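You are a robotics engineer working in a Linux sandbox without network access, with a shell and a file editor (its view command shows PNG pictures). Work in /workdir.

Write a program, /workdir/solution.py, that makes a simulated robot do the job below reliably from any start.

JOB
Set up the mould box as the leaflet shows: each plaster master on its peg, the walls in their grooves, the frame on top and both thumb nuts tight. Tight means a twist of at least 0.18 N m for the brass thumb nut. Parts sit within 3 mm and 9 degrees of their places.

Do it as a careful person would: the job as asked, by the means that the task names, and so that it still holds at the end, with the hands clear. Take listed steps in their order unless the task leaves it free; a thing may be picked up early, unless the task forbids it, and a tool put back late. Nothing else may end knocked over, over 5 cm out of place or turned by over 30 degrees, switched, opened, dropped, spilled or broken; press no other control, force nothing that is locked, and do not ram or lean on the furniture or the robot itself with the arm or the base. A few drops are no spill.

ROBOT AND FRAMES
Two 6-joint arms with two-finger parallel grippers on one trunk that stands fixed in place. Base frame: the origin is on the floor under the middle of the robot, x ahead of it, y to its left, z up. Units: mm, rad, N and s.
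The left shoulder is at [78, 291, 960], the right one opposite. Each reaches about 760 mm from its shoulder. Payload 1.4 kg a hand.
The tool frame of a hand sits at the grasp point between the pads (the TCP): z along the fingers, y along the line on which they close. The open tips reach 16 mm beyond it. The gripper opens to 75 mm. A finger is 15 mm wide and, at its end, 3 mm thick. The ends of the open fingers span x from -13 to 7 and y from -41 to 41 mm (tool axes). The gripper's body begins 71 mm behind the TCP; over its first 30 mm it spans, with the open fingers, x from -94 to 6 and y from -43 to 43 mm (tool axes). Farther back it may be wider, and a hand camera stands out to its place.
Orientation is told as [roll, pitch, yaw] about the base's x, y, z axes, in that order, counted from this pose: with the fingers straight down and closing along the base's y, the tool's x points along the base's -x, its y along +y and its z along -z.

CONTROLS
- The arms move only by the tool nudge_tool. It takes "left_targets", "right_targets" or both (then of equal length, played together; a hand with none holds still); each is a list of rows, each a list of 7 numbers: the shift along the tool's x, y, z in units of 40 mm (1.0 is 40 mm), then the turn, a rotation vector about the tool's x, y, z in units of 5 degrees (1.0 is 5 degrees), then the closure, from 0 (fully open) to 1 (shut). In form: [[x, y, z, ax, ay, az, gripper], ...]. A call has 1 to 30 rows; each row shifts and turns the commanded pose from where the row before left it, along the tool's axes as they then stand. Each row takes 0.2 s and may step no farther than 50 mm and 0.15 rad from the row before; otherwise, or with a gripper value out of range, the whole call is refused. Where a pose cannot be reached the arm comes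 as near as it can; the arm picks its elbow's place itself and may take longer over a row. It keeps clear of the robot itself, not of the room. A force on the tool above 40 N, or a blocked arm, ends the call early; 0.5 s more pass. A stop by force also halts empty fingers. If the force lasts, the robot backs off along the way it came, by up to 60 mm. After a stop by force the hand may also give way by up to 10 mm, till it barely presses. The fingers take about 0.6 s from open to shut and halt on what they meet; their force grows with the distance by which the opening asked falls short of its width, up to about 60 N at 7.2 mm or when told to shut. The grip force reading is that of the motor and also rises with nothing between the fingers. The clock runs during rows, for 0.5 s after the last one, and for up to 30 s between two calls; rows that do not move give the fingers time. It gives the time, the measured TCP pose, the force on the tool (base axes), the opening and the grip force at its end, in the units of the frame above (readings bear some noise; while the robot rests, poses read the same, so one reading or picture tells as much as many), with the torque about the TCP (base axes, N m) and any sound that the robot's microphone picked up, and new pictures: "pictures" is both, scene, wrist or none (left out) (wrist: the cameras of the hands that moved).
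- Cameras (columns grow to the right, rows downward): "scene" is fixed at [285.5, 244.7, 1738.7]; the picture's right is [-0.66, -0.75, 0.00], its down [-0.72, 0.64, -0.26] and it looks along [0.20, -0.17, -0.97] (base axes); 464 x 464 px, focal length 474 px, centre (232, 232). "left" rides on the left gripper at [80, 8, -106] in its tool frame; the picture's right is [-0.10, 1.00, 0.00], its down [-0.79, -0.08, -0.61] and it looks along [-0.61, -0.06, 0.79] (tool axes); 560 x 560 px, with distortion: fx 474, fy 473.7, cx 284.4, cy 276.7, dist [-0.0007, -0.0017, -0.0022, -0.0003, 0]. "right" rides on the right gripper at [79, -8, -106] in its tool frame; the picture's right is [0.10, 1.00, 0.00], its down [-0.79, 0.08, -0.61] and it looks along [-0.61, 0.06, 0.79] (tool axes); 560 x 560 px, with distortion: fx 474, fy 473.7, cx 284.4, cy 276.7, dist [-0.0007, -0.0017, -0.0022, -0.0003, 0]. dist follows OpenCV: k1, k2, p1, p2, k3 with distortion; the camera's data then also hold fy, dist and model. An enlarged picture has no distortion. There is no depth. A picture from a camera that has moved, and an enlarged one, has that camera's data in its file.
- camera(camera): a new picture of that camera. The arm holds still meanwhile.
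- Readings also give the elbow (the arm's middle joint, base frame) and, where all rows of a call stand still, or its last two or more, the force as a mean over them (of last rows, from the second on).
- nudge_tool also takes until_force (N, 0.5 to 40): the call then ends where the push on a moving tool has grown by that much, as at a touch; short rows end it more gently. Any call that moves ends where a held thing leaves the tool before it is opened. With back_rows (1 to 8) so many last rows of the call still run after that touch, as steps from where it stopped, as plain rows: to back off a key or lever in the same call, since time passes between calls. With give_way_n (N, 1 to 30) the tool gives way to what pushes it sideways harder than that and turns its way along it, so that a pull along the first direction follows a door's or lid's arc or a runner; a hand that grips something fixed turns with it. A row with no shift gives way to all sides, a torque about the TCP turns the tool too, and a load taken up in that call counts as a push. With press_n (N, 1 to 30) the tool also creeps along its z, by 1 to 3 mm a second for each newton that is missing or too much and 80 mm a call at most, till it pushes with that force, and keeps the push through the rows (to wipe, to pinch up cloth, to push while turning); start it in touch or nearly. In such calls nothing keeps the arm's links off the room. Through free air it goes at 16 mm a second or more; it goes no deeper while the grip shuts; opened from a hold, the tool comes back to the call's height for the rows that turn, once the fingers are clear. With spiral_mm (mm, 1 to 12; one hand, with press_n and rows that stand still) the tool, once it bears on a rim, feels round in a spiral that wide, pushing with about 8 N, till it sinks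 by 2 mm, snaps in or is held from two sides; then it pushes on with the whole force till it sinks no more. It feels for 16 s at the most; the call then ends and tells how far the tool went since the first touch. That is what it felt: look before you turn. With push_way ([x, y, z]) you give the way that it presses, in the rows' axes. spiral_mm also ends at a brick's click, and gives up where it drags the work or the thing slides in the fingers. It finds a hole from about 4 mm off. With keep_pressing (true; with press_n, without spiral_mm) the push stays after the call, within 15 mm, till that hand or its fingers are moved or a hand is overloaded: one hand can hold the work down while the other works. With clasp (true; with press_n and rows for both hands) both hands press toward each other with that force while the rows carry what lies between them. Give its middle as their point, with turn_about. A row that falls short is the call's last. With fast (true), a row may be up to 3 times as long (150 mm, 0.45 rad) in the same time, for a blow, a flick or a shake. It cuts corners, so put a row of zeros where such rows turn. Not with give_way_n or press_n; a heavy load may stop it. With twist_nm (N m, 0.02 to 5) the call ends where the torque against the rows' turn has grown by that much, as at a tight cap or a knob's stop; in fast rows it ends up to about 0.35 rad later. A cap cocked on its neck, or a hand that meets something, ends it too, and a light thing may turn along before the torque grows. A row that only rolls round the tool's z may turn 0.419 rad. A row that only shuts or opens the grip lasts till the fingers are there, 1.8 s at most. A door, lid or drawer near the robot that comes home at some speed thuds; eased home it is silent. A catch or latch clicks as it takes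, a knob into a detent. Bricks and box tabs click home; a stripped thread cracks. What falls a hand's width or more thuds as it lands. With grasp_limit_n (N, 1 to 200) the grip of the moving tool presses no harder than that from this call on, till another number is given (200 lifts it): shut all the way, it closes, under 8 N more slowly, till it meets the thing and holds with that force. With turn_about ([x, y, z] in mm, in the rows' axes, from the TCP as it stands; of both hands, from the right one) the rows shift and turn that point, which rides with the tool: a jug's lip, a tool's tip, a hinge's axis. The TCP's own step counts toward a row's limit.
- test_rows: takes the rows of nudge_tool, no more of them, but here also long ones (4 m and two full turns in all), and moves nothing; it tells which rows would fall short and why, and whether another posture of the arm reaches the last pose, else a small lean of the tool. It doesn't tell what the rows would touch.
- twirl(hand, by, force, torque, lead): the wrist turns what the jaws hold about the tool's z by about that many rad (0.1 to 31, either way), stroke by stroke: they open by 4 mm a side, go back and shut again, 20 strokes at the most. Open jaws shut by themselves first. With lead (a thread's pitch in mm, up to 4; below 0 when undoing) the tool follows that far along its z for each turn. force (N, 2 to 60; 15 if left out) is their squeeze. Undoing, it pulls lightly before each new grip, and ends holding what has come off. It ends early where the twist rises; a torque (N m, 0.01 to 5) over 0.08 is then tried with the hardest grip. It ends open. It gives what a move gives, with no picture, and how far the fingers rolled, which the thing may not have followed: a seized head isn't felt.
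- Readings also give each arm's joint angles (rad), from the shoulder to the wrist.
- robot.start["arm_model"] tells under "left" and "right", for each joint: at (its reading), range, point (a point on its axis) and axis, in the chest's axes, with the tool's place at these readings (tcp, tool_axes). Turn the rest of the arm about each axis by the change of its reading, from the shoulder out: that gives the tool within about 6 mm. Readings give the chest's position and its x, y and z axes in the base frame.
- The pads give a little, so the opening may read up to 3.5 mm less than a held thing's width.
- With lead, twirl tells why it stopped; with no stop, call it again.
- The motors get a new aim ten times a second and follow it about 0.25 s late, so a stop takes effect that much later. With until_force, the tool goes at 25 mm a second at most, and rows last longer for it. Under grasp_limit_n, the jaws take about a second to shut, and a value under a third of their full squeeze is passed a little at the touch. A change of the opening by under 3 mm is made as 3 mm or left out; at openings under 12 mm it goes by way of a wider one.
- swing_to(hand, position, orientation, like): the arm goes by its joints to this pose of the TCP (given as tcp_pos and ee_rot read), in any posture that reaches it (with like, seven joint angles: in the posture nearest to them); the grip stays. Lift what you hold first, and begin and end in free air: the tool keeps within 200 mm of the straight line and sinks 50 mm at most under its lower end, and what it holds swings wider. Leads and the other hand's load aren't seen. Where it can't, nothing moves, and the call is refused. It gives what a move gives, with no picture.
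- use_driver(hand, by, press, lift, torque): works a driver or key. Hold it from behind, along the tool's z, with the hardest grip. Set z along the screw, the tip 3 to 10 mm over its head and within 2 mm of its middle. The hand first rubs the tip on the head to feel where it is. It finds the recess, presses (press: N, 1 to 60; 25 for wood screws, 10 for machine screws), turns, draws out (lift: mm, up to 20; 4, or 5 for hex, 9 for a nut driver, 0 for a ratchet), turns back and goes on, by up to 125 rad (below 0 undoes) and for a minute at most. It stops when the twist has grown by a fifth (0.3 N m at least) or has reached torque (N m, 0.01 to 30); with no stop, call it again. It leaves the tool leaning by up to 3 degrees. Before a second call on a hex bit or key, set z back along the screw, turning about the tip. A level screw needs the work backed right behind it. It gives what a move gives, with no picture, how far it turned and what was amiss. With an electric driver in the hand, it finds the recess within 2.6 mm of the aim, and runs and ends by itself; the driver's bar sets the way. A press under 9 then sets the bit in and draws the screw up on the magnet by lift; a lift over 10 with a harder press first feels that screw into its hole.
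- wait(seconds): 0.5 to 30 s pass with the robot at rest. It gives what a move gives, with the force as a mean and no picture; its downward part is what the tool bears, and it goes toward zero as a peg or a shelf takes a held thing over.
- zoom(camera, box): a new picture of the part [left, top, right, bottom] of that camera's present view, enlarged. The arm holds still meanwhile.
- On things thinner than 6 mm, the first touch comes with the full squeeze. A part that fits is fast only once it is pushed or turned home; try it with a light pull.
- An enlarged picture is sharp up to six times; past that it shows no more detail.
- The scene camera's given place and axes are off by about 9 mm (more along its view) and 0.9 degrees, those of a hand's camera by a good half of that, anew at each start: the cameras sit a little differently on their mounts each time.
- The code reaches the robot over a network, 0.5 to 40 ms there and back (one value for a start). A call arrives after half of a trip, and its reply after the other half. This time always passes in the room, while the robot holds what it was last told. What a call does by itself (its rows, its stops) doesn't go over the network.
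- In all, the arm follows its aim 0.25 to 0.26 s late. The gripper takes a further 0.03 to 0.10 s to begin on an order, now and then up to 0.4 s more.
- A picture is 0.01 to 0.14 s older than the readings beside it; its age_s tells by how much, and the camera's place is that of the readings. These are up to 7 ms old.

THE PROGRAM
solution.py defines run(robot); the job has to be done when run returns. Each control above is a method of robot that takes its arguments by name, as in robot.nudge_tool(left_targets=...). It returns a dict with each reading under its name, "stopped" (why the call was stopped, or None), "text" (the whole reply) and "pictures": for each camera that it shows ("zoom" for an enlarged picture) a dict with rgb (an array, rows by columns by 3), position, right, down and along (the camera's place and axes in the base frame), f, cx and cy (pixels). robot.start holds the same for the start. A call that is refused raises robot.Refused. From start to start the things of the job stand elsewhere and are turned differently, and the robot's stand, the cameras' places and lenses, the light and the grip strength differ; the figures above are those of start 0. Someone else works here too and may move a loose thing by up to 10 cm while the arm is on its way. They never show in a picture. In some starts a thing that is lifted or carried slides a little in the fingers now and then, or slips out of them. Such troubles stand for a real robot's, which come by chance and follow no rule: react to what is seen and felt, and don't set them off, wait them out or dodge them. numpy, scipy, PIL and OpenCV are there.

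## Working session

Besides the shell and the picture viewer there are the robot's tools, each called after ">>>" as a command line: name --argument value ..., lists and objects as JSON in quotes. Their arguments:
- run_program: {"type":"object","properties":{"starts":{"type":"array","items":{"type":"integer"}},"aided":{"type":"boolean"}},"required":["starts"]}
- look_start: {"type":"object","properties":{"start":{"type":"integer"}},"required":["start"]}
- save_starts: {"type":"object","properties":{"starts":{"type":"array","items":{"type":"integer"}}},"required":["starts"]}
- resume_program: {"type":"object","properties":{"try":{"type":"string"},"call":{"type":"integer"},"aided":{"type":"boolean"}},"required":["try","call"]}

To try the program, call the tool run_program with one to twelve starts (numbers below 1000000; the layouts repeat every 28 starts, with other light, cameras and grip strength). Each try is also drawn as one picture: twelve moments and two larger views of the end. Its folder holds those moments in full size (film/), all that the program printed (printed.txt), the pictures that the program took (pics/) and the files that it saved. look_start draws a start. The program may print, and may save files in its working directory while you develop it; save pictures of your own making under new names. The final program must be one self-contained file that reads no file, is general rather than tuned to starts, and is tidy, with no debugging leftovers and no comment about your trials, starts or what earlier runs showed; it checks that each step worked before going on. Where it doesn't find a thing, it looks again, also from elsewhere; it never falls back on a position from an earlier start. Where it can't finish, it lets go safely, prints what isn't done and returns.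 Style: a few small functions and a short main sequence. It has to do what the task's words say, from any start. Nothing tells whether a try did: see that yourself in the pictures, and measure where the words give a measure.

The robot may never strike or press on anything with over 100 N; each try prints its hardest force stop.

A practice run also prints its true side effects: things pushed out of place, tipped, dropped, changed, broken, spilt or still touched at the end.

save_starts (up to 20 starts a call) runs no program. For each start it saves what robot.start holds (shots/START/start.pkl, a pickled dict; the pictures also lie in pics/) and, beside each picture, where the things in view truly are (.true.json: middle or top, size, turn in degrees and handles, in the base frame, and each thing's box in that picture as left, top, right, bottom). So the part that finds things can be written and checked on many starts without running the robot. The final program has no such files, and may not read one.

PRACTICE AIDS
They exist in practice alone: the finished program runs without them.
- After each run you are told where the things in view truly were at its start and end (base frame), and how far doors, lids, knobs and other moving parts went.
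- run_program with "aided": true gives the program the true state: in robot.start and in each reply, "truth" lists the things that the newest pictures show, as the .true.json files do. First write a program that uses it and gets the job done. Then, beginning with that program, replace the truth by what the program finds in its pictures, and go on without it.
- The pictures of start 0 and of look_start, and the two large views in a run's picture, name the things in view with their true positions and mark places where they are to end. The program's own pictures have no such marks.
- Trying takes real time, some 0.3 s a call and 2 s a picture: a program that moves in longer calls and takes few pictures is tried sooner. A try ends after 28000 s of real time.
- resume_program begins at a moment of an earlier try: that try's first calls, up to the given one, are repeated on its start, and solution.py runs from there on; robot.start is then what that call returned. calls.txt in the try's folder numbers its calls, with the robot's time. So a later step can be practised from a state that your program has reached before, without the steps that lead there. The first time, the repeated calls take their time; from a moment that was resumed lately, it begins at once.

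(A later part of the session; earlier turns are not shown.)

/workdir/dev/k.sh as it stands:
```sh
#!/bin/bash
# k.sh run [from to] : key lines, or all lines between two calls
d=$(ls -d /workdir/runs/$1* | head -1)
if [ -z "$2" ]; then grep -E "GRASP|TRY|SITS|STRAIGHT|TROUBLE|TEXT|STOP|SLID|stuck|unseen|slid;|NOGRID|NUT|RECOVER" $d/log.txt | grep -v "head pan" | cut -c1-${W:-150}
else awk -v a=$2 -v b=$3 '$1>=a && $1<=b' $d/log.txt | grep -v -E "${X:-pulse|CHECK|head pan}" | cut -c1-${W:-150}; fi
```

>>> run_program --starts '[85,86,87,88,89,90,91,92,93,94,95,96]' --aided true

```text
start 85: the program ran to its end; ended at 1360 s after 906 calls; force stops 0; side effects: none; picture: runs/047_start85/film.png
truly, at the start (base frame, mm): grooved mould plate middle [466.0, 107.0, 776.0], turned 113.0 degrees; wall block master middle [302.0, 154.0, 749.0], turned 63.0 degrees; double step master middle [321.0, 101.0, 751.0], turned 179.0 degrees; fluted column master middle [318.0, 52.0, 752.0], turned -61.0 degrees; floor square master middle [242.0, -154.0, 746.0], turned -71.0 degrees; long mould wall middle [448.0, 305.0, 767.0], turned -123.0 degrees; short mould wall middle [378.0, 351.0, 767.0], turned -123.0 degrees; long mould wall middle [413.0, 328.0, 767.0], turned -123.0 degrees; short mould wall middle [343.0, 374.0, 767.0], turned -123.0 degrees; clamping frame middle [426.0, -141.0, 757.0], turned -84.0 degrees; brass thumb nut middle [266.0, 4.0, 747.0], turned 116.0 degrees; brass thumb nut middle [321.0, -15.0, 747.0], turned -163.0 degrees; slotted parts holder middle [396.0, 339.0, 749.0], turned -123.0 degrees; ribbed parts rest middle [426.0, -141.0, 747.0], turned -84.0 degrees
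truly, at the end (base frame, mm): grooved mould plate middle [432.0, 98.0, 776.0], turned 74.0 degrees; wall block master middle [409.0, 78.0, 763.0], turned 75.0 degrees; double step master middle [425.0, 130.0, 765.0], turned 74.0 degrees; fluted column master middle [456.0, 116.0, 766.0], turned -15.0 degrees; floor square master middle [440.0, 67.0, 760.0], turned -105.0 degrees; long mould wall middle [469.0, 88.0, 770.0], turned -105.0 degrees; short mould wall middle [447.0, 155.0, 770.0], turned 164.0 degrees; long mould wall middle [394.0, 109.0, 770.0], turned 75.0 degrees; short mould wall middle [416.0, 41.0, 770.0], turned 164.0 degrees; clamping frame middle [431.0, 98.0, 795.0], turned -106.0 degrees; brass thumb nut middle [454.0, 176.0, 805.0], turned -11.0 degrees; brass thumb nut middle [410.0, 20.0, 805.0], turned 100.0 degrees; slotted parts holder middle [396.0, 339.0, 749.0], turned -123.0 degrees; ribbed parts rest middle [426.0, -141.0, 747.0], turned -84.0 degrees
Trying again: the fingers missed the plate.
The mould box is set up.

start 86: the program ran to its end; ended at 1414 s after 952 calls; force stops 0; side effects: none; picture: runs/047_start86/film.png
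truly, at the start (base frame, mm): grooved mould plate middle [557.0, 92.0, 776.0], turned -79.0 degrees; wall block master middle [683.0, 126.0, 749.0], turned 45.0 degrees; double step master middle [725.0, 362.0, 751.0], turned -51.0 degrees; fluted column master middle [413.0, 196.0, 752.0], turned 174.0 degrees; floor square master middle [382.0, 119.0, 746.0], turned 131.0 degrees; long mould wall middle [597.0, 360.0, 767.0], turned -72.0 degrees; short mould wall middle [517.0, 334.0, 767.0], turned -72.0 degrees; long mould wall middle [557.0, 347.0, 767.0], turned -72.0 degrees; short mould wall middle [477.0, 321.0, 767.0], turned -72.0 degrees; clamping frame middle [559.0, -189.0, 757.0], turned -84.0 degrees; brass thumb nut middle [403.0, -48.0, 747.0], turned 37.0 degrees; brass thumb nut middle [442.0, 119.0, 747.0], turned 175.0 degrees; ribbed parts rest middle [559.0, -189.0, 747.0], turned -84.0 degrees; door middle [-100.0, 672.0, 999.0], turned to 0.0 degrees (shut 0.0, open 100.0); slotted parts holder middle [537.0, 340.0, 749.0], turned -72.0 degrees
truly, at the end (base frame, mm): grooved mould plate middle [418.0, 105.0, 776.0], turned -91.0 degrees; wall block master middle [435.0, 130.0, 763.0], turned -91.0 degrees; double step master middle [432.0, 77.0, 765.0], turned -91.0 degrees; fluted column master middle [399.0, 81.0, 766.0], turned 118.0 degrees; floor square master middle [402.0, 133.0, 760.0], turned 89.0 degrees; long mould wall middle [379.0, 106.0, 770.0], turned 89.0 degrees; short mould wall middle [418.0, 164.0, 770.0], turned -1.0 degrees; long mould wall middle [456.0, 104.0, 770.0], turned -91.0 degrees; short mould wall middle [417.0, 46.0, 770.0], turned -1.0 degrees; clamping frame middle [417.0, 104.0, 795.0],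 turned -91.0 degrees; brass thumb nut middle [416.0, 24.0, 805.0], turned 148.0 degrees; brass thumb nut middle [419.0, 186.0, 805.0], turned -133.0 degrees; slotted parts holder middle [527.0, 336.0, 749.0], turned -72.0 degrees; ribbed parts rest middle [559.0, -189.0, 747.0], turned -84.0 degrees
truly, parts that move: door turns from 0 (shut) to 100 (open) degrees: 0 at the start, 0 to 0 on the way, 0 at the end
Trying again: the wall block has moved.
The mould box is set up.

start 87: the program ran to its end; ended at 1774 s after 1163 calls; force stops 0; side effects: none; picture: runs/047_start87/film.png
truly, at the start (base frame, mm): grooved mould plate middle [443.0, 190.0, 776.0], turned 80.0 degrees; wall block master middle [295.0, 494.0, 749.0], turned 9.0 degrees; double step master middle [255.0, 376.0, 751.0], turned -101.0 degrees; fluted column master middle [296.0, 314.0, 752.0], turned -6.0 degrees; floor square master middle [258.0, 130.0, 746.0], turned -66.0 degrees; long mould wall middle [488.0, 380.0, 767.0], turned -118.0 degrees; short mould wall middle [414.0, 419.0, 767.0], turned -118.0 degrees; long mould wall middle [451.0, 400.0, 767.0], turned -118.0 degrees; short mould wall middle [377.0, 439.0, 767.0], turned -118.0 degrees; clamping frame middle [430.0, -34.0, 757.0], turned -108.0 degrees; brass thumb nut middle [236.0, -37.0, 747.0], turned -171.0 degrees; brass thumb nut middle [315.0, 68.0, 747.0], turned 88.0 degrees; slotted parts holder middle [432.0, 409.0, 749.0], turned -118.0 degrees; ribbed parts rest middle [430.0, -34.0, 747.0], turned -108.0 degrees
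truly, at the end (base frame, mm): grooved mould plate middle [436.0, 192.0, 776.0], turned 83.0 degrees; wall block master middle [417.0, 168.0, 763.0], turned 84.0 degrees; double step master middle [425.0, 221.0, 765.0], turned 83.0 degrees; fluted column master middle [458.0, 213.0, 766.0], turned -101.0 degrees; floor square master middle [449.0, 162.0, 760.0], turned -97.0 degrees; long mould wall middle [476.0, 187.0, 770.0], turned -97.0 degrees; short mould wall middle [444.0, 250.0, 770.0], turned 173.0 degrees; long mould wall middle [398.0, 197.0, 770.0], turned 83.0 degrees; short mould wall middle [430.0, 133.0, 770.0], turned 173.0 degrees; clamping frame middle [437.0, 192.0, 795.0], turned 83.0 degrees; brass thumb nut middle [446.0, 272.0, 805.0], turned 86.0 degrees; brass thumb nut middle [427.0, 111.0, 805.0], turned 3.0 degrees; slotted parts holder middle [432.0, 410.0, 749.0], turned -118.0 degrees
truly, parts that move: door lever turns from 0 (shut) to 40 (open) degrees: -0 at the start, -0 to -0 on the way, -0 at the end
Trying again: the left hand lost its load or met something.
Trying again: the short wall is not in its seat.
The mould box is set up.

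start 88: the program ran to its end; ended at 1286 s after 877 calls; force stops 0; side effects: none; picture: runs/047_start88/film.png
truly, at the start (base frame, mm): grooved mould plate middle [426.0, 85.0, 776.0], turned -14.0 degrees; wall block master middle [331.0, 336.0, 749.0], turned 160.0 degrees; double step master middle [272.0, 16.0, 751.0], turned -112.0 degrees; fluted column master middle [351.0, -137.0, 752.0], turned -20.0 degrees; floor square master middle [281.0, -125.0, 746.0], turned -48.0 degrees; long mould wall middle [545.0, 350.0, 767.0], turned -97.0 degrees; short mould wall middle [462.0, 361.0, 767.0], turned -97.0 degrees; long mould wall middle [503.0, 355.0, 767.0], turned -97.0 degrees; short mould wall middle [420.0, 366.0, 767.0], turned -97.0 degrees; clamping frame middle [486.0, -147.0, 757.0], turned -94.0 degrees; brass thumb nut middle [412.0, 246.0, 747.0], turned -91.0 degrees; brass thumb nut middle [273.0, 87.0, 747.0], turned -107.0 degrees; ribbed parts rest middle [486.0, -147.0, 747.0], turned -94.0 degrees; slotted parts holder middle [482.0, 358.0, 749.0], turned -97.0 degrees
truly, at the end (base frame, mm): grooved mould plate middle [362.0, 82.0, 776.0], turned -25.0 degrees; wall block master middle [346.0, 108.0, 763.0], turned 154.0 degrees; double step master middle [394.0, 84.0, 765.0], turned -25.0 degrees; fluted column master middle [376.0, 54.0, 766.0], turned 31.0 degrees; floor square master middle [330.0, 80.0, 760.0], turned 154.0 degrees; long mould wall middle [346.0, 47.0, 770.0], turned 155.0 degrees; short mould wall middle [416.0, 56.0, 770.0], turned -115.0 degrees; long mould wall middle [379.0, 117.0, 770.0], turned -25.0 degrees; short mould wall middle [309.0, 107.0, 770.0], turned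 65.0 degrees; clamping frame middle [362.0, 81.0, 795.0], turned -25.0 degrees; brass thumb nut middle [289.0, 117.0, 805.0], turned 138.0 degrees; brass thumb nut middle [436.0, 47.0, 805.0], turned -176.0 degrees; slotted parts holder middle [484.0, 357.0, 749.0], turned -97.0 degrees; ribbed parts rest middle [486.0, -147.0, 747.0], turned -94.0 degrees
The mould box is set up.

start 89: the program ran to its end; ended at 1383 s after 913 calls; force stops 0; side effects: none; picture: runs/047_start89/film.png
truly, at the start (base frame, mm): grooved mould plate middle [467.0, 130.0, 776.0], turned 127.0 degrees; wall block master middle [349.0, 303.0, 749.0], turned -139.0 degrees; double step master middle [326.0, 199.0, 751.0], turned -101.0 degrees; fluted column master middle [307.0, -159.0, 752.0], turned 91.0 degrees; floor square master middle [351.0, -178.0, 746.0], turned -49.0 degrees; long mould wall middle [541.0, 356.0, 767.0], turned -89.0 degrees; short mould wall middle [457.0, 355.0, 767.0], turned -89.0 degrees; long mould wall middle [499.0, 356.0, 767.0], turned -89.0 degrees; short mould wall middle [415.0, 355.0, 767.0], turned -89.0 degrees; clamping frame middle [494.0, -130.0, 757.0], turned -83.0 degrees; brass thumb nut middle [582.0, -208.0, 747.0], turned 87.0 degrees; brass thumb nut middle [255.0, -155.0, 747.0], turned 114.0 degrees; ribbed parts rest middle [494.0, -130.0, 747.0], turned -83.0 degrees; slotted parts holder middle [478.0, 356.0, 749.0], turned -89.0 degrees
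truly, at the end (base frame, mm): grooved mould plate middle [364.0, 49.0, 776.0], turned 124.0 degrees; wall block master middle [364.0, 18.0, 763.0], turned -57.0 degrees; double step master middle [336.0, 65.0, 765.0], turned 124.0 degrees; fluted column master middle [366.0, 80.0, 766.0], turned 131.0 degrees; floor square master middle [392.0, 35.0, 760.0], turned 34.0 degrees; long mould wall middle [396.0, 72.0, 770.0], turned -56.0 degrees; short mould wall middle [332.0, 99.0, 770.0], turned -146.0 degrees; long mould wall middle [331.0, 28.0, 770.0], turned 124.0 degrees; short mould wall middle [397.0, 1.0, 770.0], turned 34.0 degrees; clamping frame middle [365.0, 49.0, 795.0], turned -56.0 degrees; brass thumb nut middle [319.0, 117.0, 805.0], turned 65.0 degrees; brass thumb nut middle [409.0, -18.0, 805.0], turned -116.0 degrees; slotted parts holder middle [478.0, 356.0, 749.0], turned -89.0 degrees; ribbed parts rest middle [494.0, -130.0, 747.0], turned -83.0 degrees
Trying again: the wall block is not where it was.
The mould box is set up.

start 90: the program ran to its end; ended at 1453 s after 948 calls; force stops 0; side effects: none; picture: runs/047_start90/film.png
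truly, at the start (base frame, mm): grooved mould plate middle [525.0, 28.0, 776.0], turned -92.0 degrees; wall block master middle [737.0, 250.0, 749.0], turned 149.0 degrees; double step master middle [451.0, 269.0, 751.0], turned 92.0 degrees; fluted column master middle [376.0, -52.0, 752.0], turned -73.0 degrees; floor square master middle [412.0, -328.0, 746.0], turned -100.0 degrees; long mould wall middle [642.0, 247.0, 767.0], turned -92.0 degrees; short mould wall middle [558.0, 250.0, 767.0], turned -92.0 degrees; long mould wall middle [600.0, 249.0, 767.0], turned -92.0 degrees; short mould wall middle [516.0, 251.0, 767.0], turned -92.0 degrees; clamping frame middle [624.0, -260.0, 757.0], turned -86.0 degrees; brass thumb nut middle [460.0, -199.0, 747.0], turned 10.0 degrees; brass thumb nut middle [413.0, 91.0, 747.0], turned -36.0 degrees; slotted parts holder middle [579.0, 249.0, 749.0], turned -92.0 degrees; ribbed parts rest middle [624.0, -260.0, 747.0], turned -86.0 degrees
truly, at the end (base frame, mm): grooved mould plate middle [415.0, 66.0, 776.0], turned -105.0 degrees; wall block master middle [439.0, 87.0, 763.0], turned -105.0 degrees; double step master middle [423.0, 35.0, 765.0], turned -105.0 degrees; fluted column master middle [391.0, 48.0, 766.0], turned 52.0 degrees; floor square master middle [407.0, 97.0, 760.0], turned -15.0 degrees; long mould wall middle [377.0, 77.0, 770.0], turned 75.0 degrees; short mould wall middle [430.0, 123.0, 770.0], turned -15.0 degrees; long mould wall middle [453.0, 57.0, 770.0], turned -105.0 degrees; short mould wall middle [400.0, 9.0, 770.0], turned 165.0 degrees; clamping frame middle [415.0, 66.0, 795.0], turned -105.0 degrees; brass thumb nut middle [395.0, -12.0, 805.0], turned 133.0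 degrees; brass thumb nut middle [436.0, 144.0, 805.0], turned -108.0 degrees; slotted parts holder middle [567.0, 247.0, 749.0], turned -92.0 degrees; ribbed parts rest middle [624.0, -260.0, 747.0], turned -86.0 degrees
The mould box is set up.

start 91: the program ran to its end; ended at 1559 s after 1005 calls; force stops 0; side effects: none; picture: runs/047_start91/film.png
truly, at the start (base frame, mm): grooved mould plate middle [552.0, 127.0, 776.0], turned -76.0 degrees; wall block master middle [463.0, 336.0, 749.0], turned 120.0 degrees; double step master middle [352.0, 437.0, 751.0], turned 45.0 degrees; fluted column master middle [487.0, -41.0, 752.0], turned -2.0 degrees; floor square master middle [459.0, -125.0, 746.0], turned -55.0 degrees; long mould wall middle [665.0, 364.0, 767.0], turned -88.0 degrees; short mould wall middle [581.0, 362.0, 767.0], turned -88.0 degrees; long mould wall middle [623.0, 363.0, 767.0], turned -88.0 degrees; short mould wall middle [539.0, 361.0, 767.0], turned -88.0 degrees; clamping frame middle [574.0, -170.0, 757.0], turned -90.0 degrees; brass thumb nut middle [396.0, -79.0, 747.0], turned 57.0 degrees; brass thumb nut middle [407.0, 205.0, 747.0], turned -50.0 degrees; ribbed parts rest middle [574.0, -170.0, 747.0], turned -90.0 degrees; door middle [-100.0, 722.0, 999.0], turned to 0.0 degrees (shut 0.0, open 100.0); slotted parts holder middle [602.0, 362.0, 749.0], turned -88.0 degrees
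truly, at the end (base frame, mm): grooved mould plate middle [413.0, 69.0, 776.0], turned -76.0 degrees; wall block master middle [423.0, 99.0, 763.0], turned 105.0 degrees; double step master middle [435.0, 46.0, 765.0], turned -76.0 degrees; fluted column master middle [401.0, 42.0, 766.0], turned 72.0 degrees; floor square master middle [391.0, 92.0, 760.0], turned -75.0 degrees; short mould wall middle [399.0, 127.0, 770.0], turned -165.0 degrees; long mould wall middle [451.0, 80.0, 770.0], turned -75.0 degrees; short mould wall middle [428.0, 12.0, 770.0], turned 14.0 degrees; clamping frame middle [414.0, 70.0, 795.0], turned -76.0 degrees; brass thumb nut middle [434.0, -9.0, 805.0], turned 135.0 degrees; brass thumb nut middle [393.0, 148.0, 805.0], turned 62.0 degrees; slotted parts holder middle [590.0, 364.0, 749.0], turned -88.0 degrees; ribbed parts rest middle [574.0, -170.0, 747.0], turned -90.0 degrees
truly, parts that move: door turns from 0 (shut) to 100 (open) degrees: 0 at the start, 0 to 0 on the way, 0 at the end
Trying again: the floor square is not where it was.
The mould box is set up.

start 92: the program ran to its end; ended at 1998 s after 1246 calls; force stops 0; side effects: none; picture: runs/047_start92/film.png
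truly, at the start (base frame, mm): grooved mould plate middle [596.0, 51.0, 776.0], turned 87.0 degrees; wall block master middle [486.0, 443.0, 749.0], turned 145.0 degrees; double step master middle [351.0, 72.0, 751.0], turned 167.0 degrees; fluted column master middle [484.0, 148.0, 752.0], turned 73.0 degrees; floor square master middle [512.0, 208.0, 746.0], turned 10.0 degrees; long mould wall middle [609.0, 302.0, 767.0], turned -114.0 degrees; short mould wall middle [532.0, 336.0, 767.0], turned -114.0 degrees; long mould wall middle [571.0, 319.0, 767.0], turned -114.0 degrees; short mould wall middle [494.0, 353.0, 767.0], turned -114.0 degrees; clamping frame middle [599.0, -170.0, 757.0], turned -84.0 degrees; brass thumb nut middle [465.0, 100.0, 747.0], turned -165.0 degrees; brass thumb nut middle [350.0, -221.0, 747.0], turned 70.0 degrees; door middle [-100.0, 672.0, 999.0], turned to 0.0 degrees (shut 0.0, open 100.0); slotted parts holder middle [551.0, 328.0, 749.0], turned -114.0 degrees; ribbed parts rest middle [599.0, -170.0, 747.0], turned -84.0 degrees
truly, at the end (base frame, mm): grooved mould plate middle [413.0, 82.0, 776.0], turned 77.0 degrees; wall block master middle [390.0, 61.0, 763.0], turned 77.0 degrees; double step master middle [404.0, 113.0, 765.0], turned 77.0 degrees; fluted column master middle [436.0, 101.0, 766.0], turned 89.0 degrees; floor square master middle [422.0, 51.0, 760.0], turned 167.0 degrees; long mould wall middle [451.0, 73.0, 770.0], turned -103.0 degrees; short mould wall middle [399.0, 25.0, 770.0], turned 167.0 degrees; long mould wall middle [374.0, 91.0, 770.0], turned 77.0 degrees; short mould wall middle [425.0, 140.0, 770.0], turned 166.0 degrees; clamping frame middle [412.0, 81.0, 795.0],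 turned -103.0 degrees; brass thumb nut middle [394.0, 3.0, 805.0], turned -60.0 degrees; brass thumb nut middle [431.0, 161.0, 805.0], turned -64.0 degrees; slotted parts holder middle [545.0, 334.0, 749.0], turned -113.0 degrees; ribbed parts rest middle [600.0, -170.0, 747.0], turned -84.0 degrees
truly, parts that move: door turns from 0 (shut) to 100 (open) degrees: 0 at the start, 0 to 0 on the way, 0 at the end
Trying again: the thumb nut is not where it was.
Trying again: the long wall has moved.
Trying again: the frame would not go in.
The mould box is set up.

start 93: the program ran to its end; ended at 1404 s after 926 calls; force stops 0; side effects: none; picture: runs/047_start93/film.png
truly, at the start (base frame, mm): grooved mould plate middle [450.0, 55.0, 776.0], turned -83.0 degrees; wall block master middle [639.0, 401.0, 749.0], turned 15.0 degrees; double step master middle [385.0, 208.0, 751.0], turned 58.0 degrees; fluted column master middle [328.0, -189.0, 752.0], turned -76.0 degrees; floor square master middle [301.0, 80.0, 746.0], turned 165.0 degrees; long mould wall middle [604.0, 230.0, 767.0], turned -102.0 degrees; short mould wall middle [522.0, 247.0, 767.0], turned -102.0 degrees; long mould wall middle [563.0, 239.0, 767.0], turned -102.0 degrees; short mould wall middle [481.0, 256.0, 767.0], turned -102.0 degrees; clamping frame middle [553.0, -190.0, 757.0], turned -79.0 degrees; brass thumb nut middle [375.0, -156.0, 747.0], turned 93.0 degrees; brass thumb nut middle [458.0, -269.0, 747.0], turned 95.0 degrees; ribbed parts rest middle [553.0, -190.0, 747.0], turned -79.0 degrees; slotted parts holder middle [542.0, 243.0, 749.0], turned -102.0 degrees
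truly, at the end (base frame, mm): grooved mould plate middle [362.0, 43.0, 776.0], turned -47.0 degrees; wall block master middle [357.0, 74.0, 763.0], turned -47.0 degrees; double step master middle [392.0, 33.0, 765.0], turned -47.0 degrees; fluted column master middle [365.0, 13.0, 766.0], turned -91.0 degrees; floor square master middle [331.0, 53.0, 760.0], turned -137.0 degrees; long mould wall middle [333.0, 17.0, 770.0], turned 133.0 degrees; short mould wall middle [321.0, 86.0, 770.0], turned -136.0 degrees; long mould wall middle [391.0, 70.0, 770.0], turned -47.0 degrees; short mould wall middle [403.0, 1.0, 770.0], turned -137.0 degrees; clamping frame middle [363.0, 43.0, 795.0], turned -47.0 degrees; brass thumb nut middle [307.0, 103.0, 805.0], turned 78.0 degrees; brass thumb nut middle [417.0, -16.0, 805.0], turned 58.0 degrees; slotted parts holder middle [533.0, 246.0, 749.0], turned -103.0 degrees; ribbed parts rest middle [553.0, -190.0, 747.0], turned -79.0 degrees
The mould box is set up.

start 94: the program ran to its end; ended at 1213 s after 815 calls; force stops 0; side effects: none; picture: runs/047_start94/film.png
truly, at the start (base frame, mm): grooved mould plate middle [366.0, 143.0, 776.0], turned -145.0 degrees; wall block master middle [309.0, 325.0, 749.0], turned 121.0 degrees; double step master middle [364.0, 350.0, 751.0], turned 161.0 degrees; fluted column master middle [566.0, 111.0, 752.0], turned 65.0 degrees; floor square master middle [555.0, 49.0, 746.0], turned 152.0 degrees; long mould wall middle [550.0, 346.0, 767.0], turned -94.0 degrees; short mould wall middle [466.0, 352.0, 767.0], turned -94.0 degrees; long mould wall middle [508.0, 349.0, 767.0], turned -94.0 degrees; short mould wall middle [424.0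, 354.0, 767.0], turned -94.0 degrees; clamping frame middle [488.0, -96.0, 757.0], turned -87.0 degrees; brass thumb nut middle [516.0, 205.0, 747.0], turned 96.0 degrees; brass thumb nut middle [396.0, -50.0, 747.0], turned 178.0 degrees; ribbed parts rest middle [488.0, -96.0, 747.0], turned -87.0 degrees; slotted parts holder middle [487.0, 350.0, 749.0], turned -94.0 degrees
truly, at the end (base frame, mm): grooved mould plate middle [355.0, 105.0, 776.0], turned 153.0 degrees; wall block master middle [371.0, 78.0, 763.0], turned -27.0 degrees; double step master middle [323.0, 104.0, 765.0], turned 153.0 degrees; fluted column master middle [343.0, 133.0, 766.0], turned 8.0 degrees; floor square master middle [388.0, 107.0, 760.0], turned -27.0 degrees; long mould wall middle [373.0, 140.0, 770.0], turned -27.0 degrees; long mould wall middle [338.0, 71.0, 770.0], turned 153.0 degrees; short mould wall middle [408.0, 79.0, 770.0], turned 63.0 degrees; clamping frame middle [354.0, 105.0, 795.0], turned -27.0 degrees; brass thumb nut middle [428.0, 68.0, 805.0], turned -22.0 degrees; brass thumb nut middle [283.0, 142.0, 805.0], turned 162.0 degrees; slotted parts holder middle [487.0, 350.0, 749.0], turned -94.0 degrees; ribbed parts rest middle [488.0, -96.0, 747.0], turned -87.0 degrees
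The mould box is set up.

start 95: the program ran to its end; ended at 1366 s after 903 calls; force stops 0; side effects: none; picture: runs/047_start95/film.png
truly, at the start (base frame, mm): grooved mould plate middle [516.0, 152.0, 776.0], turned -96.0 degrees; wall block master middle [621.0, 461.0, 749.0], turned 64.0 degrees; double step master middle [621.0, 277.0, 751.0], turned 35.0 degrees; fluted column master middle [443.0, 298.0, 752.0], turned -18.0 degrees; floor square master middle [668.0, 141.0, 746.0], turned 164.0 degrees; long mould wall middle [539.0, 410.0, 767.0], turned -89.0 degrees; short mould wall middle [455.0, 409.0, 767.0], turned -89.0 degrees; long mould wall middle [497.0, 410.0, 767.0], turned -89.0 degrees; short mould wall middle [413.0, 408.0, 767.0], turned -89.0 degrees; clamping frame middle [648.0, -81.0, 757.0], turned -92.0 degrees; brass thumb nut middle [381.0, 179.0, 747.0], turned 136.0 degrees; brass thumb nut middle [415.0, -121.0, 747.0], turned 3.0 degrees; slotted parts holder middle [476.0, 409.0, 749.0], turned -89.0 degrees; door middle [-100.0, 772.0, 999.0], turned to 0.0 degrees (shut 0.0, open 100.0); ribbed parts rest middle [648.0, -81.0, 747.0], turned -92.0 degrees
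truly, at the end (base frame, mm): grooved mould plate middle [437.0, 92.0, 776.0], turned -120.0 degrees; wall block master middle [464.0, 106.0, 763.0], turned 60.0 degrees; floor square master middle [437.0, 124.0, 760.0], turned -30.0 degrees; long mould wall middle [402.0, 111.0, 770.0], turned 60.0 degrees; short mould wall middle [466.0, 143.0, 770.0], turned 150.0 degrees; clamping frame middle [436.0, 92.0, 795.0], turned -120.0 degrees; brass thumb nut middle [477.0, 162.0, 805.0], turned -135.0 degrees; brass thumb nut middle [396.0, 22.0, 805.0], turned 122.0 degrees; slotted parts holder middle [476.0, 409.0, 749.0], turned -89.0 degrees
truly, parts that move: door turns from 0 (shut) to 100 (open) degrees: 0 at the start, 0 to 0 on the way, 0 at the end
The mould box is set up.

start 96: the program ran to its end; ended at 1086 s after 659 calls; force stops 0; side effects: mo frame is still touched; picture: runs/047_start96/film.png
truly, at the start (base frame, mm): grooved mould plate middle [464.0, 142.0, 776.0], turned -9.0 degrees; wall block master middle [562.0, -48.0, 749.0], turned 69.0 degrees; double step master middle [389.0, 290.0, 751.0], turned -18.0 degrees; fluted column master middle [532.0, 8.0, 752.0], turned -19.0 degrees; floor square master middle [511.0, -79.0, 746.0], turned 9.0 degrees; long mould wall middle [640.0, 290.0, 767.0], turned -90.0 degrees; short mould wall middle [556.0, 290.0, 767.0], turned -90.0 degrees; long mould wall middle [598.0, 290.0, 767.0], turned -90.0 degrees; short mould wall middle [514.0, 290.0, 767.0], turned -90.0 degrees; clamping frame middle [594.0, -189.0, 757.0], turned -86.0 degrees; brass thumb nut middle [391.0, -107.0, 747.0], turned -164.0 degrees; brass thumb nut middle [468.0,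 -139.0, 747.0], turned -52.0 degrees; door lever middle [189.0, 672.0, 1021.0], turned to -0.0 degrees (shut 0.0, open 40.0); door middle [-100.0, 672.0, 999.0], turned to 0.0 degrees (shut 0.0, open 100.0); slotted parts holder middle [577.0, 290.0, 749.0], turned -90.0 degrees
truly, at the end (base frame, mm): grooved mould plate middle [408.0, 86.0, 776.0], turned 53.0 degrees; double step master middle [413.0, 118.0, 765.0], turned 53.0 degrees; fluted column master middle [438.0, 94.0, 766.0], turned 34.0 degrees; long mould wall middle [443.0, 60.0, 770.0], turned -127.0 degrees; short mould wall middle [372.0, 40.0, 770.0], turned -37.0 degrees; long mould wall middle [377.0, 110.0, 770.0], turned 53.0 degrees; short mould wall middle [443.0, 134.0, 770.0], turned 144.0 degrees; clamping frame middle [435.0, -59.0, 770.0], turned -105.0 degrees; brass thumb nut middle [391.0, -107.0, 747.0], turned -164.0 degrees; brass thumb nut middle [474.0, -144.0, 747.0], turned -52.0 degrees; ribbed parts rest middle [594.0, -189.0, 747.0], turned -86.0 degrees; slotted parts holder middle [563.0, 290.0, 749.0], turned -90.0 degrees; leaflet middle [793.0, 158.0, 873.0], turned -93.0 degrees
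truly, parts that move: door lever turns from 0 (shut) to 40 (open) degrees: -0 at the start, -0 to -0 on the way, -0 at the end; door turns from 0 (shut) to 100 (open) degrees: 0 at the start, 0 to 0 on the way, 0 at the end
Trying again: the wall block is not where it was.
Trying again: the right hand lost its load or met something.
Trying again: the frame did not sit right.
Trying again: the left hand fell short.
Not done: the frame is not in its place; the thumb nut is not in its place; the thumb nut is not in its place; a thumb nut is not tight; a thumb nut is not tight.
```

```bash
cd /workdir && dev/k.sh 047_start96 | tail -50
```

```text
251 GRASP column left cost 3.81 at (521,22.9) lean 0.45 to (328,-28)
273 GRASP column left cost 1.25 at (324.8,-24.2) lean 0.0 to (431.2,114.9)
294   TRY 0 column (0.5,0.4,-0.1) (0,-0.2,-0.1) depth 6.03 F (0.8,0.1,0.1)
299   SITS column True (0,-0.4,0.1) (0,0.1,0) T[0.7,-0.6,0.1 y-11 t0]
299 GRASP floor square right cost 3.46 at (499.7,-63.6) lean 0.0 to (397.6,75)
319  load SLID floor square (0,0,-5.5) (0,0,0) ncc 0.52 0.29 T[-0.2,-0.4,-1.9 y0 t1]
321  load SLID floor square (0,0,-5) (0,0,0) ncc 0.62 0.37 T[0.3,-0.2,-1.0 y0 t2]
329  load SLID floor square (0,0,-5) (0,0,0) ncc 0.56 0.32 T[-0.5,-0.4,-1.0 y0 t2]
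329   TRY 0 floor square (0.8,-0.4,-1) (0,-0.1,0.2) depth 6.97 F (2.9,5.2,2.7)
334   SITS floor square True (-0.2,-0.1,-0.1) (0,0.1,-0.2) T[0.8,-0.4,-0.1 y0 t0]
334 GRASP short wall left cost 0.43 at (502.5,304.7) lean 0.0 to (445,304.6)
346   slid; miss (-12.8,-0.6,-3.4) (-0.3,2.9,-0.1) F (-0.1,-0.1,-0.1,0,-0.1,-0.1)
351 GRASP long wall left cost 0.93 at (481.7,305.9) lean 0.0 to (370.3,130.5)
371   TRY 0 long wall (0.3,0.3,0.2) (-0.2,0.1,0.1) depth 5.69 F (-2.1,0.6,-0.9)
376   SITS long wall True (0.4,0,0.1) (0.4,0,0) T[0.1,-0.6,0.1 y0 t0]
376   SITS long wall True (0.4,0,0.1) (0.4,0,0) T[0.1,-0.6,0.1 y0 t0]
376 GRASP long wall left cost 0.75 at (523.2,305.7) lean 0.0 to (432.9,83.9)
400   TRY 0 long wall (-0.2,0.1,0.6) (0,0.1,0) depth 5.28 F (2,-0.7,-0.6)
405   SITS long wall True (0,-0.1,0) (-11.8,0.2,0.1) T[0.7,-0.1,-0.5 y0 t13]
405   SITS long wall True (0,-0.1,0) (-11.8,0.2,0.1) T[0.7,-0.1,-0.5 y0 t13]
405 STRAIGHTEN long wall 0.16
416   SITS long wall True (0.1,0,0) (0.1,0,0.1) T[1.1,-0.5,-0.0 y0 t0]
416   SITS long wall True (0.3,-0.1,0.1) (0.4,-0.2,0) T[-0.1,-0.7,0.1 y0 t0]
416 GRASP short wall left cost 4.82 at (439.2,305.5) lean 0.0 to (366.3,59.9)
435   TRY 0 short wall (0,0.4,37.8) (0.1,0,-0.2) depth 6.12 F (1.2,-2.3,0.8)
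440   SITS short wall True (0,0,0) (0.2,-0.1,0) T[0.7,-0.4,-0.0 y0 t0]
440   SITS long wall True (0,0,0) (-0.1,-0.1,0) T[1.1,-0.4,-0.0 y0 t0]
440   SITS long wall True (0.3,0,0) (-11.5,0.3,0) T[0.3,-0.9,-0.5 y0 t13]
440 STRAIGHTEN long wall 0.2
453   SITS long wall True (0.4,0,0.1) (0.1,-0.1,0) T[0.2,-0.5,0.1 y0 t0]
453 GRASP short wall left cost 0.31 at (395,305.7) lean 0.0 to (565.6,305.7)
463   slid; miss (11.1,-0.9,-0.5) (-0.2,-2.4,-0.1) F (-4.4,0.5,1.5,0,0.1,0)
468 GRASP short wall left cost 4.83 at (488.1,305.1) lean 0.0 to (432.1,148.6)
490   TRY 0 short wall (-0.5,0,40.2) (0,0.3,-0.1) depth 3.56 F (4.9,-2.4,0.4)
495   SITS short wall True (0.5,0,-0.1) (-0.4,0.2,0.1) T[0.9,-0.7,-0.1 y0 t0]
495   SITS long wall True (0,0,0) (-0.1,-0.2,0) T[0.5,-0.5,-0.0 y0 t0]
495   SITS long wall True (-0.2,0,0) (-0.1,-0.1,0.1) T[0.7,-1.0,-0.0 y0 t0]
495 GRASP frame right cost 12.39 at (583,-173.7) lean 0.3 to (396.9,101.1)
507 TEXT nudge_tool ['stopped in row 5 (right hand): the held thing left the tool; the commanded pose is now the measured one']
507 STOP
508 TROUBLE Lost('the right hand lost its load or met something')
586 STRAIGHTEN long wall 0.16
603   SITS long wall True (0.1,0,0) (-0.4,0,0.1) T[0.6,-0.5,-0.0 y0 t0]
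603   SITS long wall True (-0.1,0,0) (-0.2,0,0.1) T[0.8,-0.8,-0.0 y0 t0]
603 GRASP frame right cost 12.99 at (581.6,-174.3) lean 0.45 to (396.9,101.3)
628   TRY 0 frame (0.7,-0.3,11) (-0.4,-0.3,-0.1) depth 8.12 F (-1.8,-1.3,-1.9)
633   SITS frame True (-0.2,-1,3.8) (0.5,-0.8,-0.6) T[1.1,-1.0,3.8 y-0 t0]
633 GRASP frame left cost 1.15 at (397.8,100.4) lean 0.0 to (397.8,100.4)
645 TROUBLE Trouble('the frame did not sit right')
651 TROUBLE Trouble('the left hand fell short')
```

View /workdir/runs/047_start96/film.png

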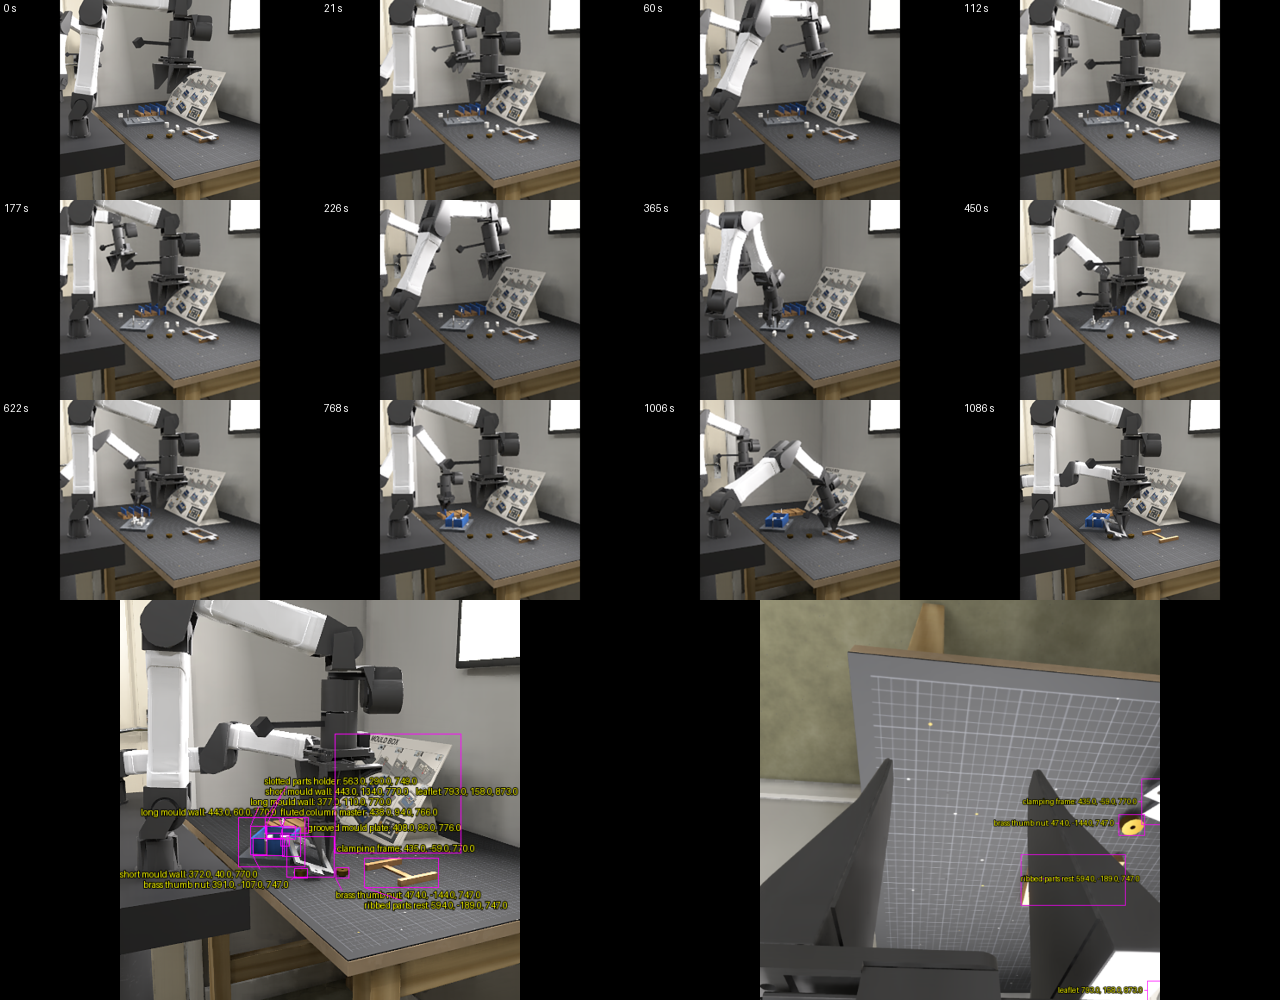

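```bash
cd /workdir && W=190 dev/k.sh 047_start96 495 510; echo ...; W=190 dev/k.sh 047_start96 603 660
```

```text
495  VIEW 130  (0.3,0,0.3)
495  sight plate (0.1,-0.1,0) (0,0,0) s 0.99 T[0.2,-0.2,0.0 y0 t0]
495 SEATED short wall
495  sight short wall (-0.4,0.3,-0.1) (0.2,-0.4,0.1) s 0.87 T[0.9,-0.7,-0.1 y0 t0]
495   SITS short wall True (0.5,0,-0.1) (-0.4,0.2,0.1) T[0.9,-0.7,-0.1 y0 t0]
495  sight long wall (0,0,0) (-0.1,0.2,0) s 0.99 T[0.5,-0.5,-0.0 y0 t0]
495   SITS long wall True (0,0,0) (-0.1,-0.2,0) T[0.5,-0.5,-0.0 y0 t0]
495  sight long wall (-0.1,-0.1,0) (0,-0.1,0.1) s 0.94 T[0.7,-1.0,-0.0 y0 t0]
495   SITS long wall True (-0.2,0,0) (-0.1,-0.1,0.1) T[0.7,-1.0,-0.0 y0 t0]
495 GRASP frame right cost 12.39 at (583,-173.7) lean 0.3 to (396.9,101.1)
497 left carry (270,380,960) h 844.46 room 16.48 miss (0.7,-0.5,-1.9)
499 right carry (584,-246,822) h 822.06 room 25.0 miss (-3,-0.2,-4.5)
500  VIEW 131  (0.4,4.4,3.6)
500  sight frame (-0.1,-0.1,0) (0,0,-0.1) s 0.97 T[1.2,-0.1,0.0 y-0 t0]
501  go (-0.4,-1.1,-2.1) (1,-6,4,-2,0,3)
502  VIEW 132  (0,1.3,0.4)
502  sight frame (0,0,0) (0,0,-0.1) s 0.94 T[1.2,-0.0,0.0 y-0 t0]
504  go (-0.7,-0.5,-2.1) (0,-3,-1,1,-1,-1)
506  grip 0 -> 38.9 44.9
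506   grasp miss (-0.1,-0.2,0.8) (-0.2,-0.1,0.2)
507 TEXT nudge_tool ['stopped in row 5 (right hand): the held thing left the tool; the commanded pose is now the measured one']
507 STOP
508 TROUBLE Lost('the right hand lost its load or met something')
510  grip 23.1 -> 23.1 0.0
...
603  VIEW 157  (0.7,0.9,-0.5)
603  sight plate (-0.1,-0.1,0) (0,0,0.1) s 0.96 T[0.2,-0.0,0.0 y0 t0]
603  sight long wall (-0.1,-0.1,0) (0.2,0.3,0.1) s 0.96 T[0.6,-0.5,-0.0 y0 t0]
603   SITS long wall True (0.1,0,0) (-0.4,0,0.1) T[0.6,-0.5,-0.0 y0 t0]
603  sight long wall (-0.1,-0.1,0) (-0.1,-0.2,0.1) s 0.84 T[0.8,-0.8,-0.0 y0 t0]
603   SITS long wall True (-0.1,0,0) (-0.2,0,0.1) T[0.8,-0.8,-0.0 y0 t0]
603 GRASP frame right cost 12.99 at (581.6,-174.3) lean 0.45 to (396.9,101.3)
605 left carry (270,380,960) h 838.72 room 25.0 miss (2.2,-0.6,-2.3)
607 right carry (571,-102,822) h 822.16 room 25.0 miss (-0.5,-1.8,-3)
608  VIEW 158  (-1.1,0.8,-0.4)
608  sight frame (0,-0.1,0) (0,0,0.1) s 0.97 T[0.9,-0.7,0.1 y-0 t0]
609  go (-1.5,-0.9,-5.2) (0,-6,-6,6,-1,-1)
611  VIEW 159  (-0.5,0.2,-0.2)
611  sight frame (-0.1,0.2,0) (0,0,0) s 0.93 T[0.9,-0.5,0.1 y-0 t0]
612  go (0.3,-0.5,-1.4) (2,-3,0,2,3,0)
614  grip 0 -> 38.9 43.7
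614   grasp miss (0,-0.9,-1) (-0.1,0.2,0.1)
615  go (4.7,1.5,7.6) (0,12,0,10,-1,0)
616  VIEW 160  (0.3,-0.7,-0.4)
616  slid? (-0.1,0,-0.8) (0.1,-0.2,-0.2) s 0.8 0.81
616  load frame (-0.2,0,-0.7) (0.1,-0.1,-0.2) s 0.8 T[1.0,-0.8,-0.1 y-0 t1]
618 right carry (358,40,855) h 784.37 room 10.75 miss (3.7,5.4,3)
619  VIEW 161  (2,-1,-1.2)
619  slid? (0,0,-0.1) (0,0.1,0.2) s 0.7 0.7
619  load frame (0,0,-0.1) (-0.1,0.1,0.2) s 0.7 T[1.0,0.1,0.7 y0 t2]
619  plate hidden
619  sight plate (-0.1,0,0) (0,0,0) s 0.79 T[0.1,0.0,0.0 y0 t0]
620  go (2,2.5,5.6) (1,12,1,4,6,0)
621  VIEW 162  (0,-0.4,1.2)
621  slid? (0.1,0,0.2) (0.1,-0.1,0) s 0.73 0.74
621  load frame (0,0,0.2) (0.1,-0.1,0) s 0.73 T[-0.0,0.1,1.5 y1 t1]
621  plate hidden
621  sight plate (0.3,-0.3,0) (0,0,0) s 0.74 T[0.4,-0.3,0.0 y0 t0]
626   before (0.6,-0.2,23.3) (0,0.3,-0.2)
627  go (1.6,0.4,2.9) (1,2,7,-6,0,3)
627   landed (1.4,-0.9,11.2) (-0.1,-0.3,-0.1) 8.28
628  VIEW 163  (0.8,0.2,-0.1)
628  slid? (0.1,-0.1,0) (0,0,0) s 0.74 0.74
628  load frame (0.1,0,0) (0,0,0) s 0.74 T[0.8,-0.6,2.0 y0 t1]
628  plate hidden
628  sight plate (0,0,0) (0,0,0) s 0.87 T[0.5,-0.2,0.0 y0 t0]
628   TRY 0 frame (0.7,-0.3,11) (-0.4,-0.3,-0.1) depth 8.12 F (-1.8,-1.3,-1.9)
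629  go (-0.5,-0.4,-4.6) (-1,-8,-4,8,-3,0)
629   down (-0.7,0.3,0.9) (-0.2,0.3,-0.1) F (1.5,1,2.3)
631  grip 45.4 -> 45.8 0.1
632  go (0.6,0.1,0.8) (0,2,0,1,0,0)
633  VIEW 164  (0.9,-2.1,2.9)
633  sight plate (0,0,0) (0,0,-0.6) s 0.43 T[0.5,-0.2,0.0 y-0 t0]
633 SEATED frame
633  sight frame (0.7,-0.7,3.8) (1,-0.1,-0.6) s 0.73 T[1.1,-1.0,3.8 y-0 t0]
633   SITS frame True (-0.2,-1,3.8) (0.5,-0.8,-0.6) T[1.1,-1.0,3.8 y-0 t0]
633 GRASP frame left cost 1.15 at (397.8,100.4) lean 0.0 to (397.8,100.4)
635 right carry (270,-380,960) h 848.02 room 17.66 miss (2.5,0,-2.3)
637 left carry (367,125,858) h 858.18 room 25.0 miss (0,1.8,-0.7)
638  VIEW 165  (-0.9,0.4,-0.1)
638  sight frame (0.9,2,0) (0,0,0) s 0.66 T[2.1,1.0,3.8 y-0 t0]
639  go (0.1,-0.1,-1.2) (0,-3,0,3,-1,-2)
640  VIEW 166  (0,0.4,0)
640  sight frame (-1.1,-1.2,0) (0,0,0) s 0.52 T[1.0,-0.2,3.8 y-0 t0]
642  go (0.4,0.1,0.7) (0,1,0,0,-1,0)
643  grip 0 -> 12.6 40.9
643   grasp miss (0.3,0.3,0.3) (-0.1,0.1,-0.1)
644  go (1.9,-1.2,3.8) (0,5,8,-6,-1,-1)
645  VIEW 167  (1.2,0.2,-0.6)
645  slid? (-0.9,-1.2,-3.3) (-0.9,-0.3,0.3) s 0.93 0.97
645  load frame (-0.9,-1.1,-2.8) (-0.5,-0.2,0.1) s 0.93 T[1.3,-0.3,1.2 y-0 t0]
645 TROUBLE Trouble('the frame did not sit right')
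646  go (1.8,-1.7,2.3) (0,6,0,6,1,-1)
649  EASE (-1,0,-19,8,0,0)
650  VIEW 168  (-3,2.9,0.5)
651  go (159.2,-116.3,10.7) (-4,-27,26,-14,-4,-337)
651 TROUBLE Trouble('the left hand fell short')
652  go (11,-10.7,20.8) (-3,0,64,-58,0,-1)
654  EASE (-1,4,-13,8,0,0)
655  VIEW 169  (-1.8,1.2,-1.5)
656  go (166.6,-120.8,28.3) (-2,-15,68,-31,-2,-334)
658  grip 57.8 -> 57.8 0.1
659  go (-0.1,0,-0.1) (0,0,0,0,0,0)
659 END 1086.0
```

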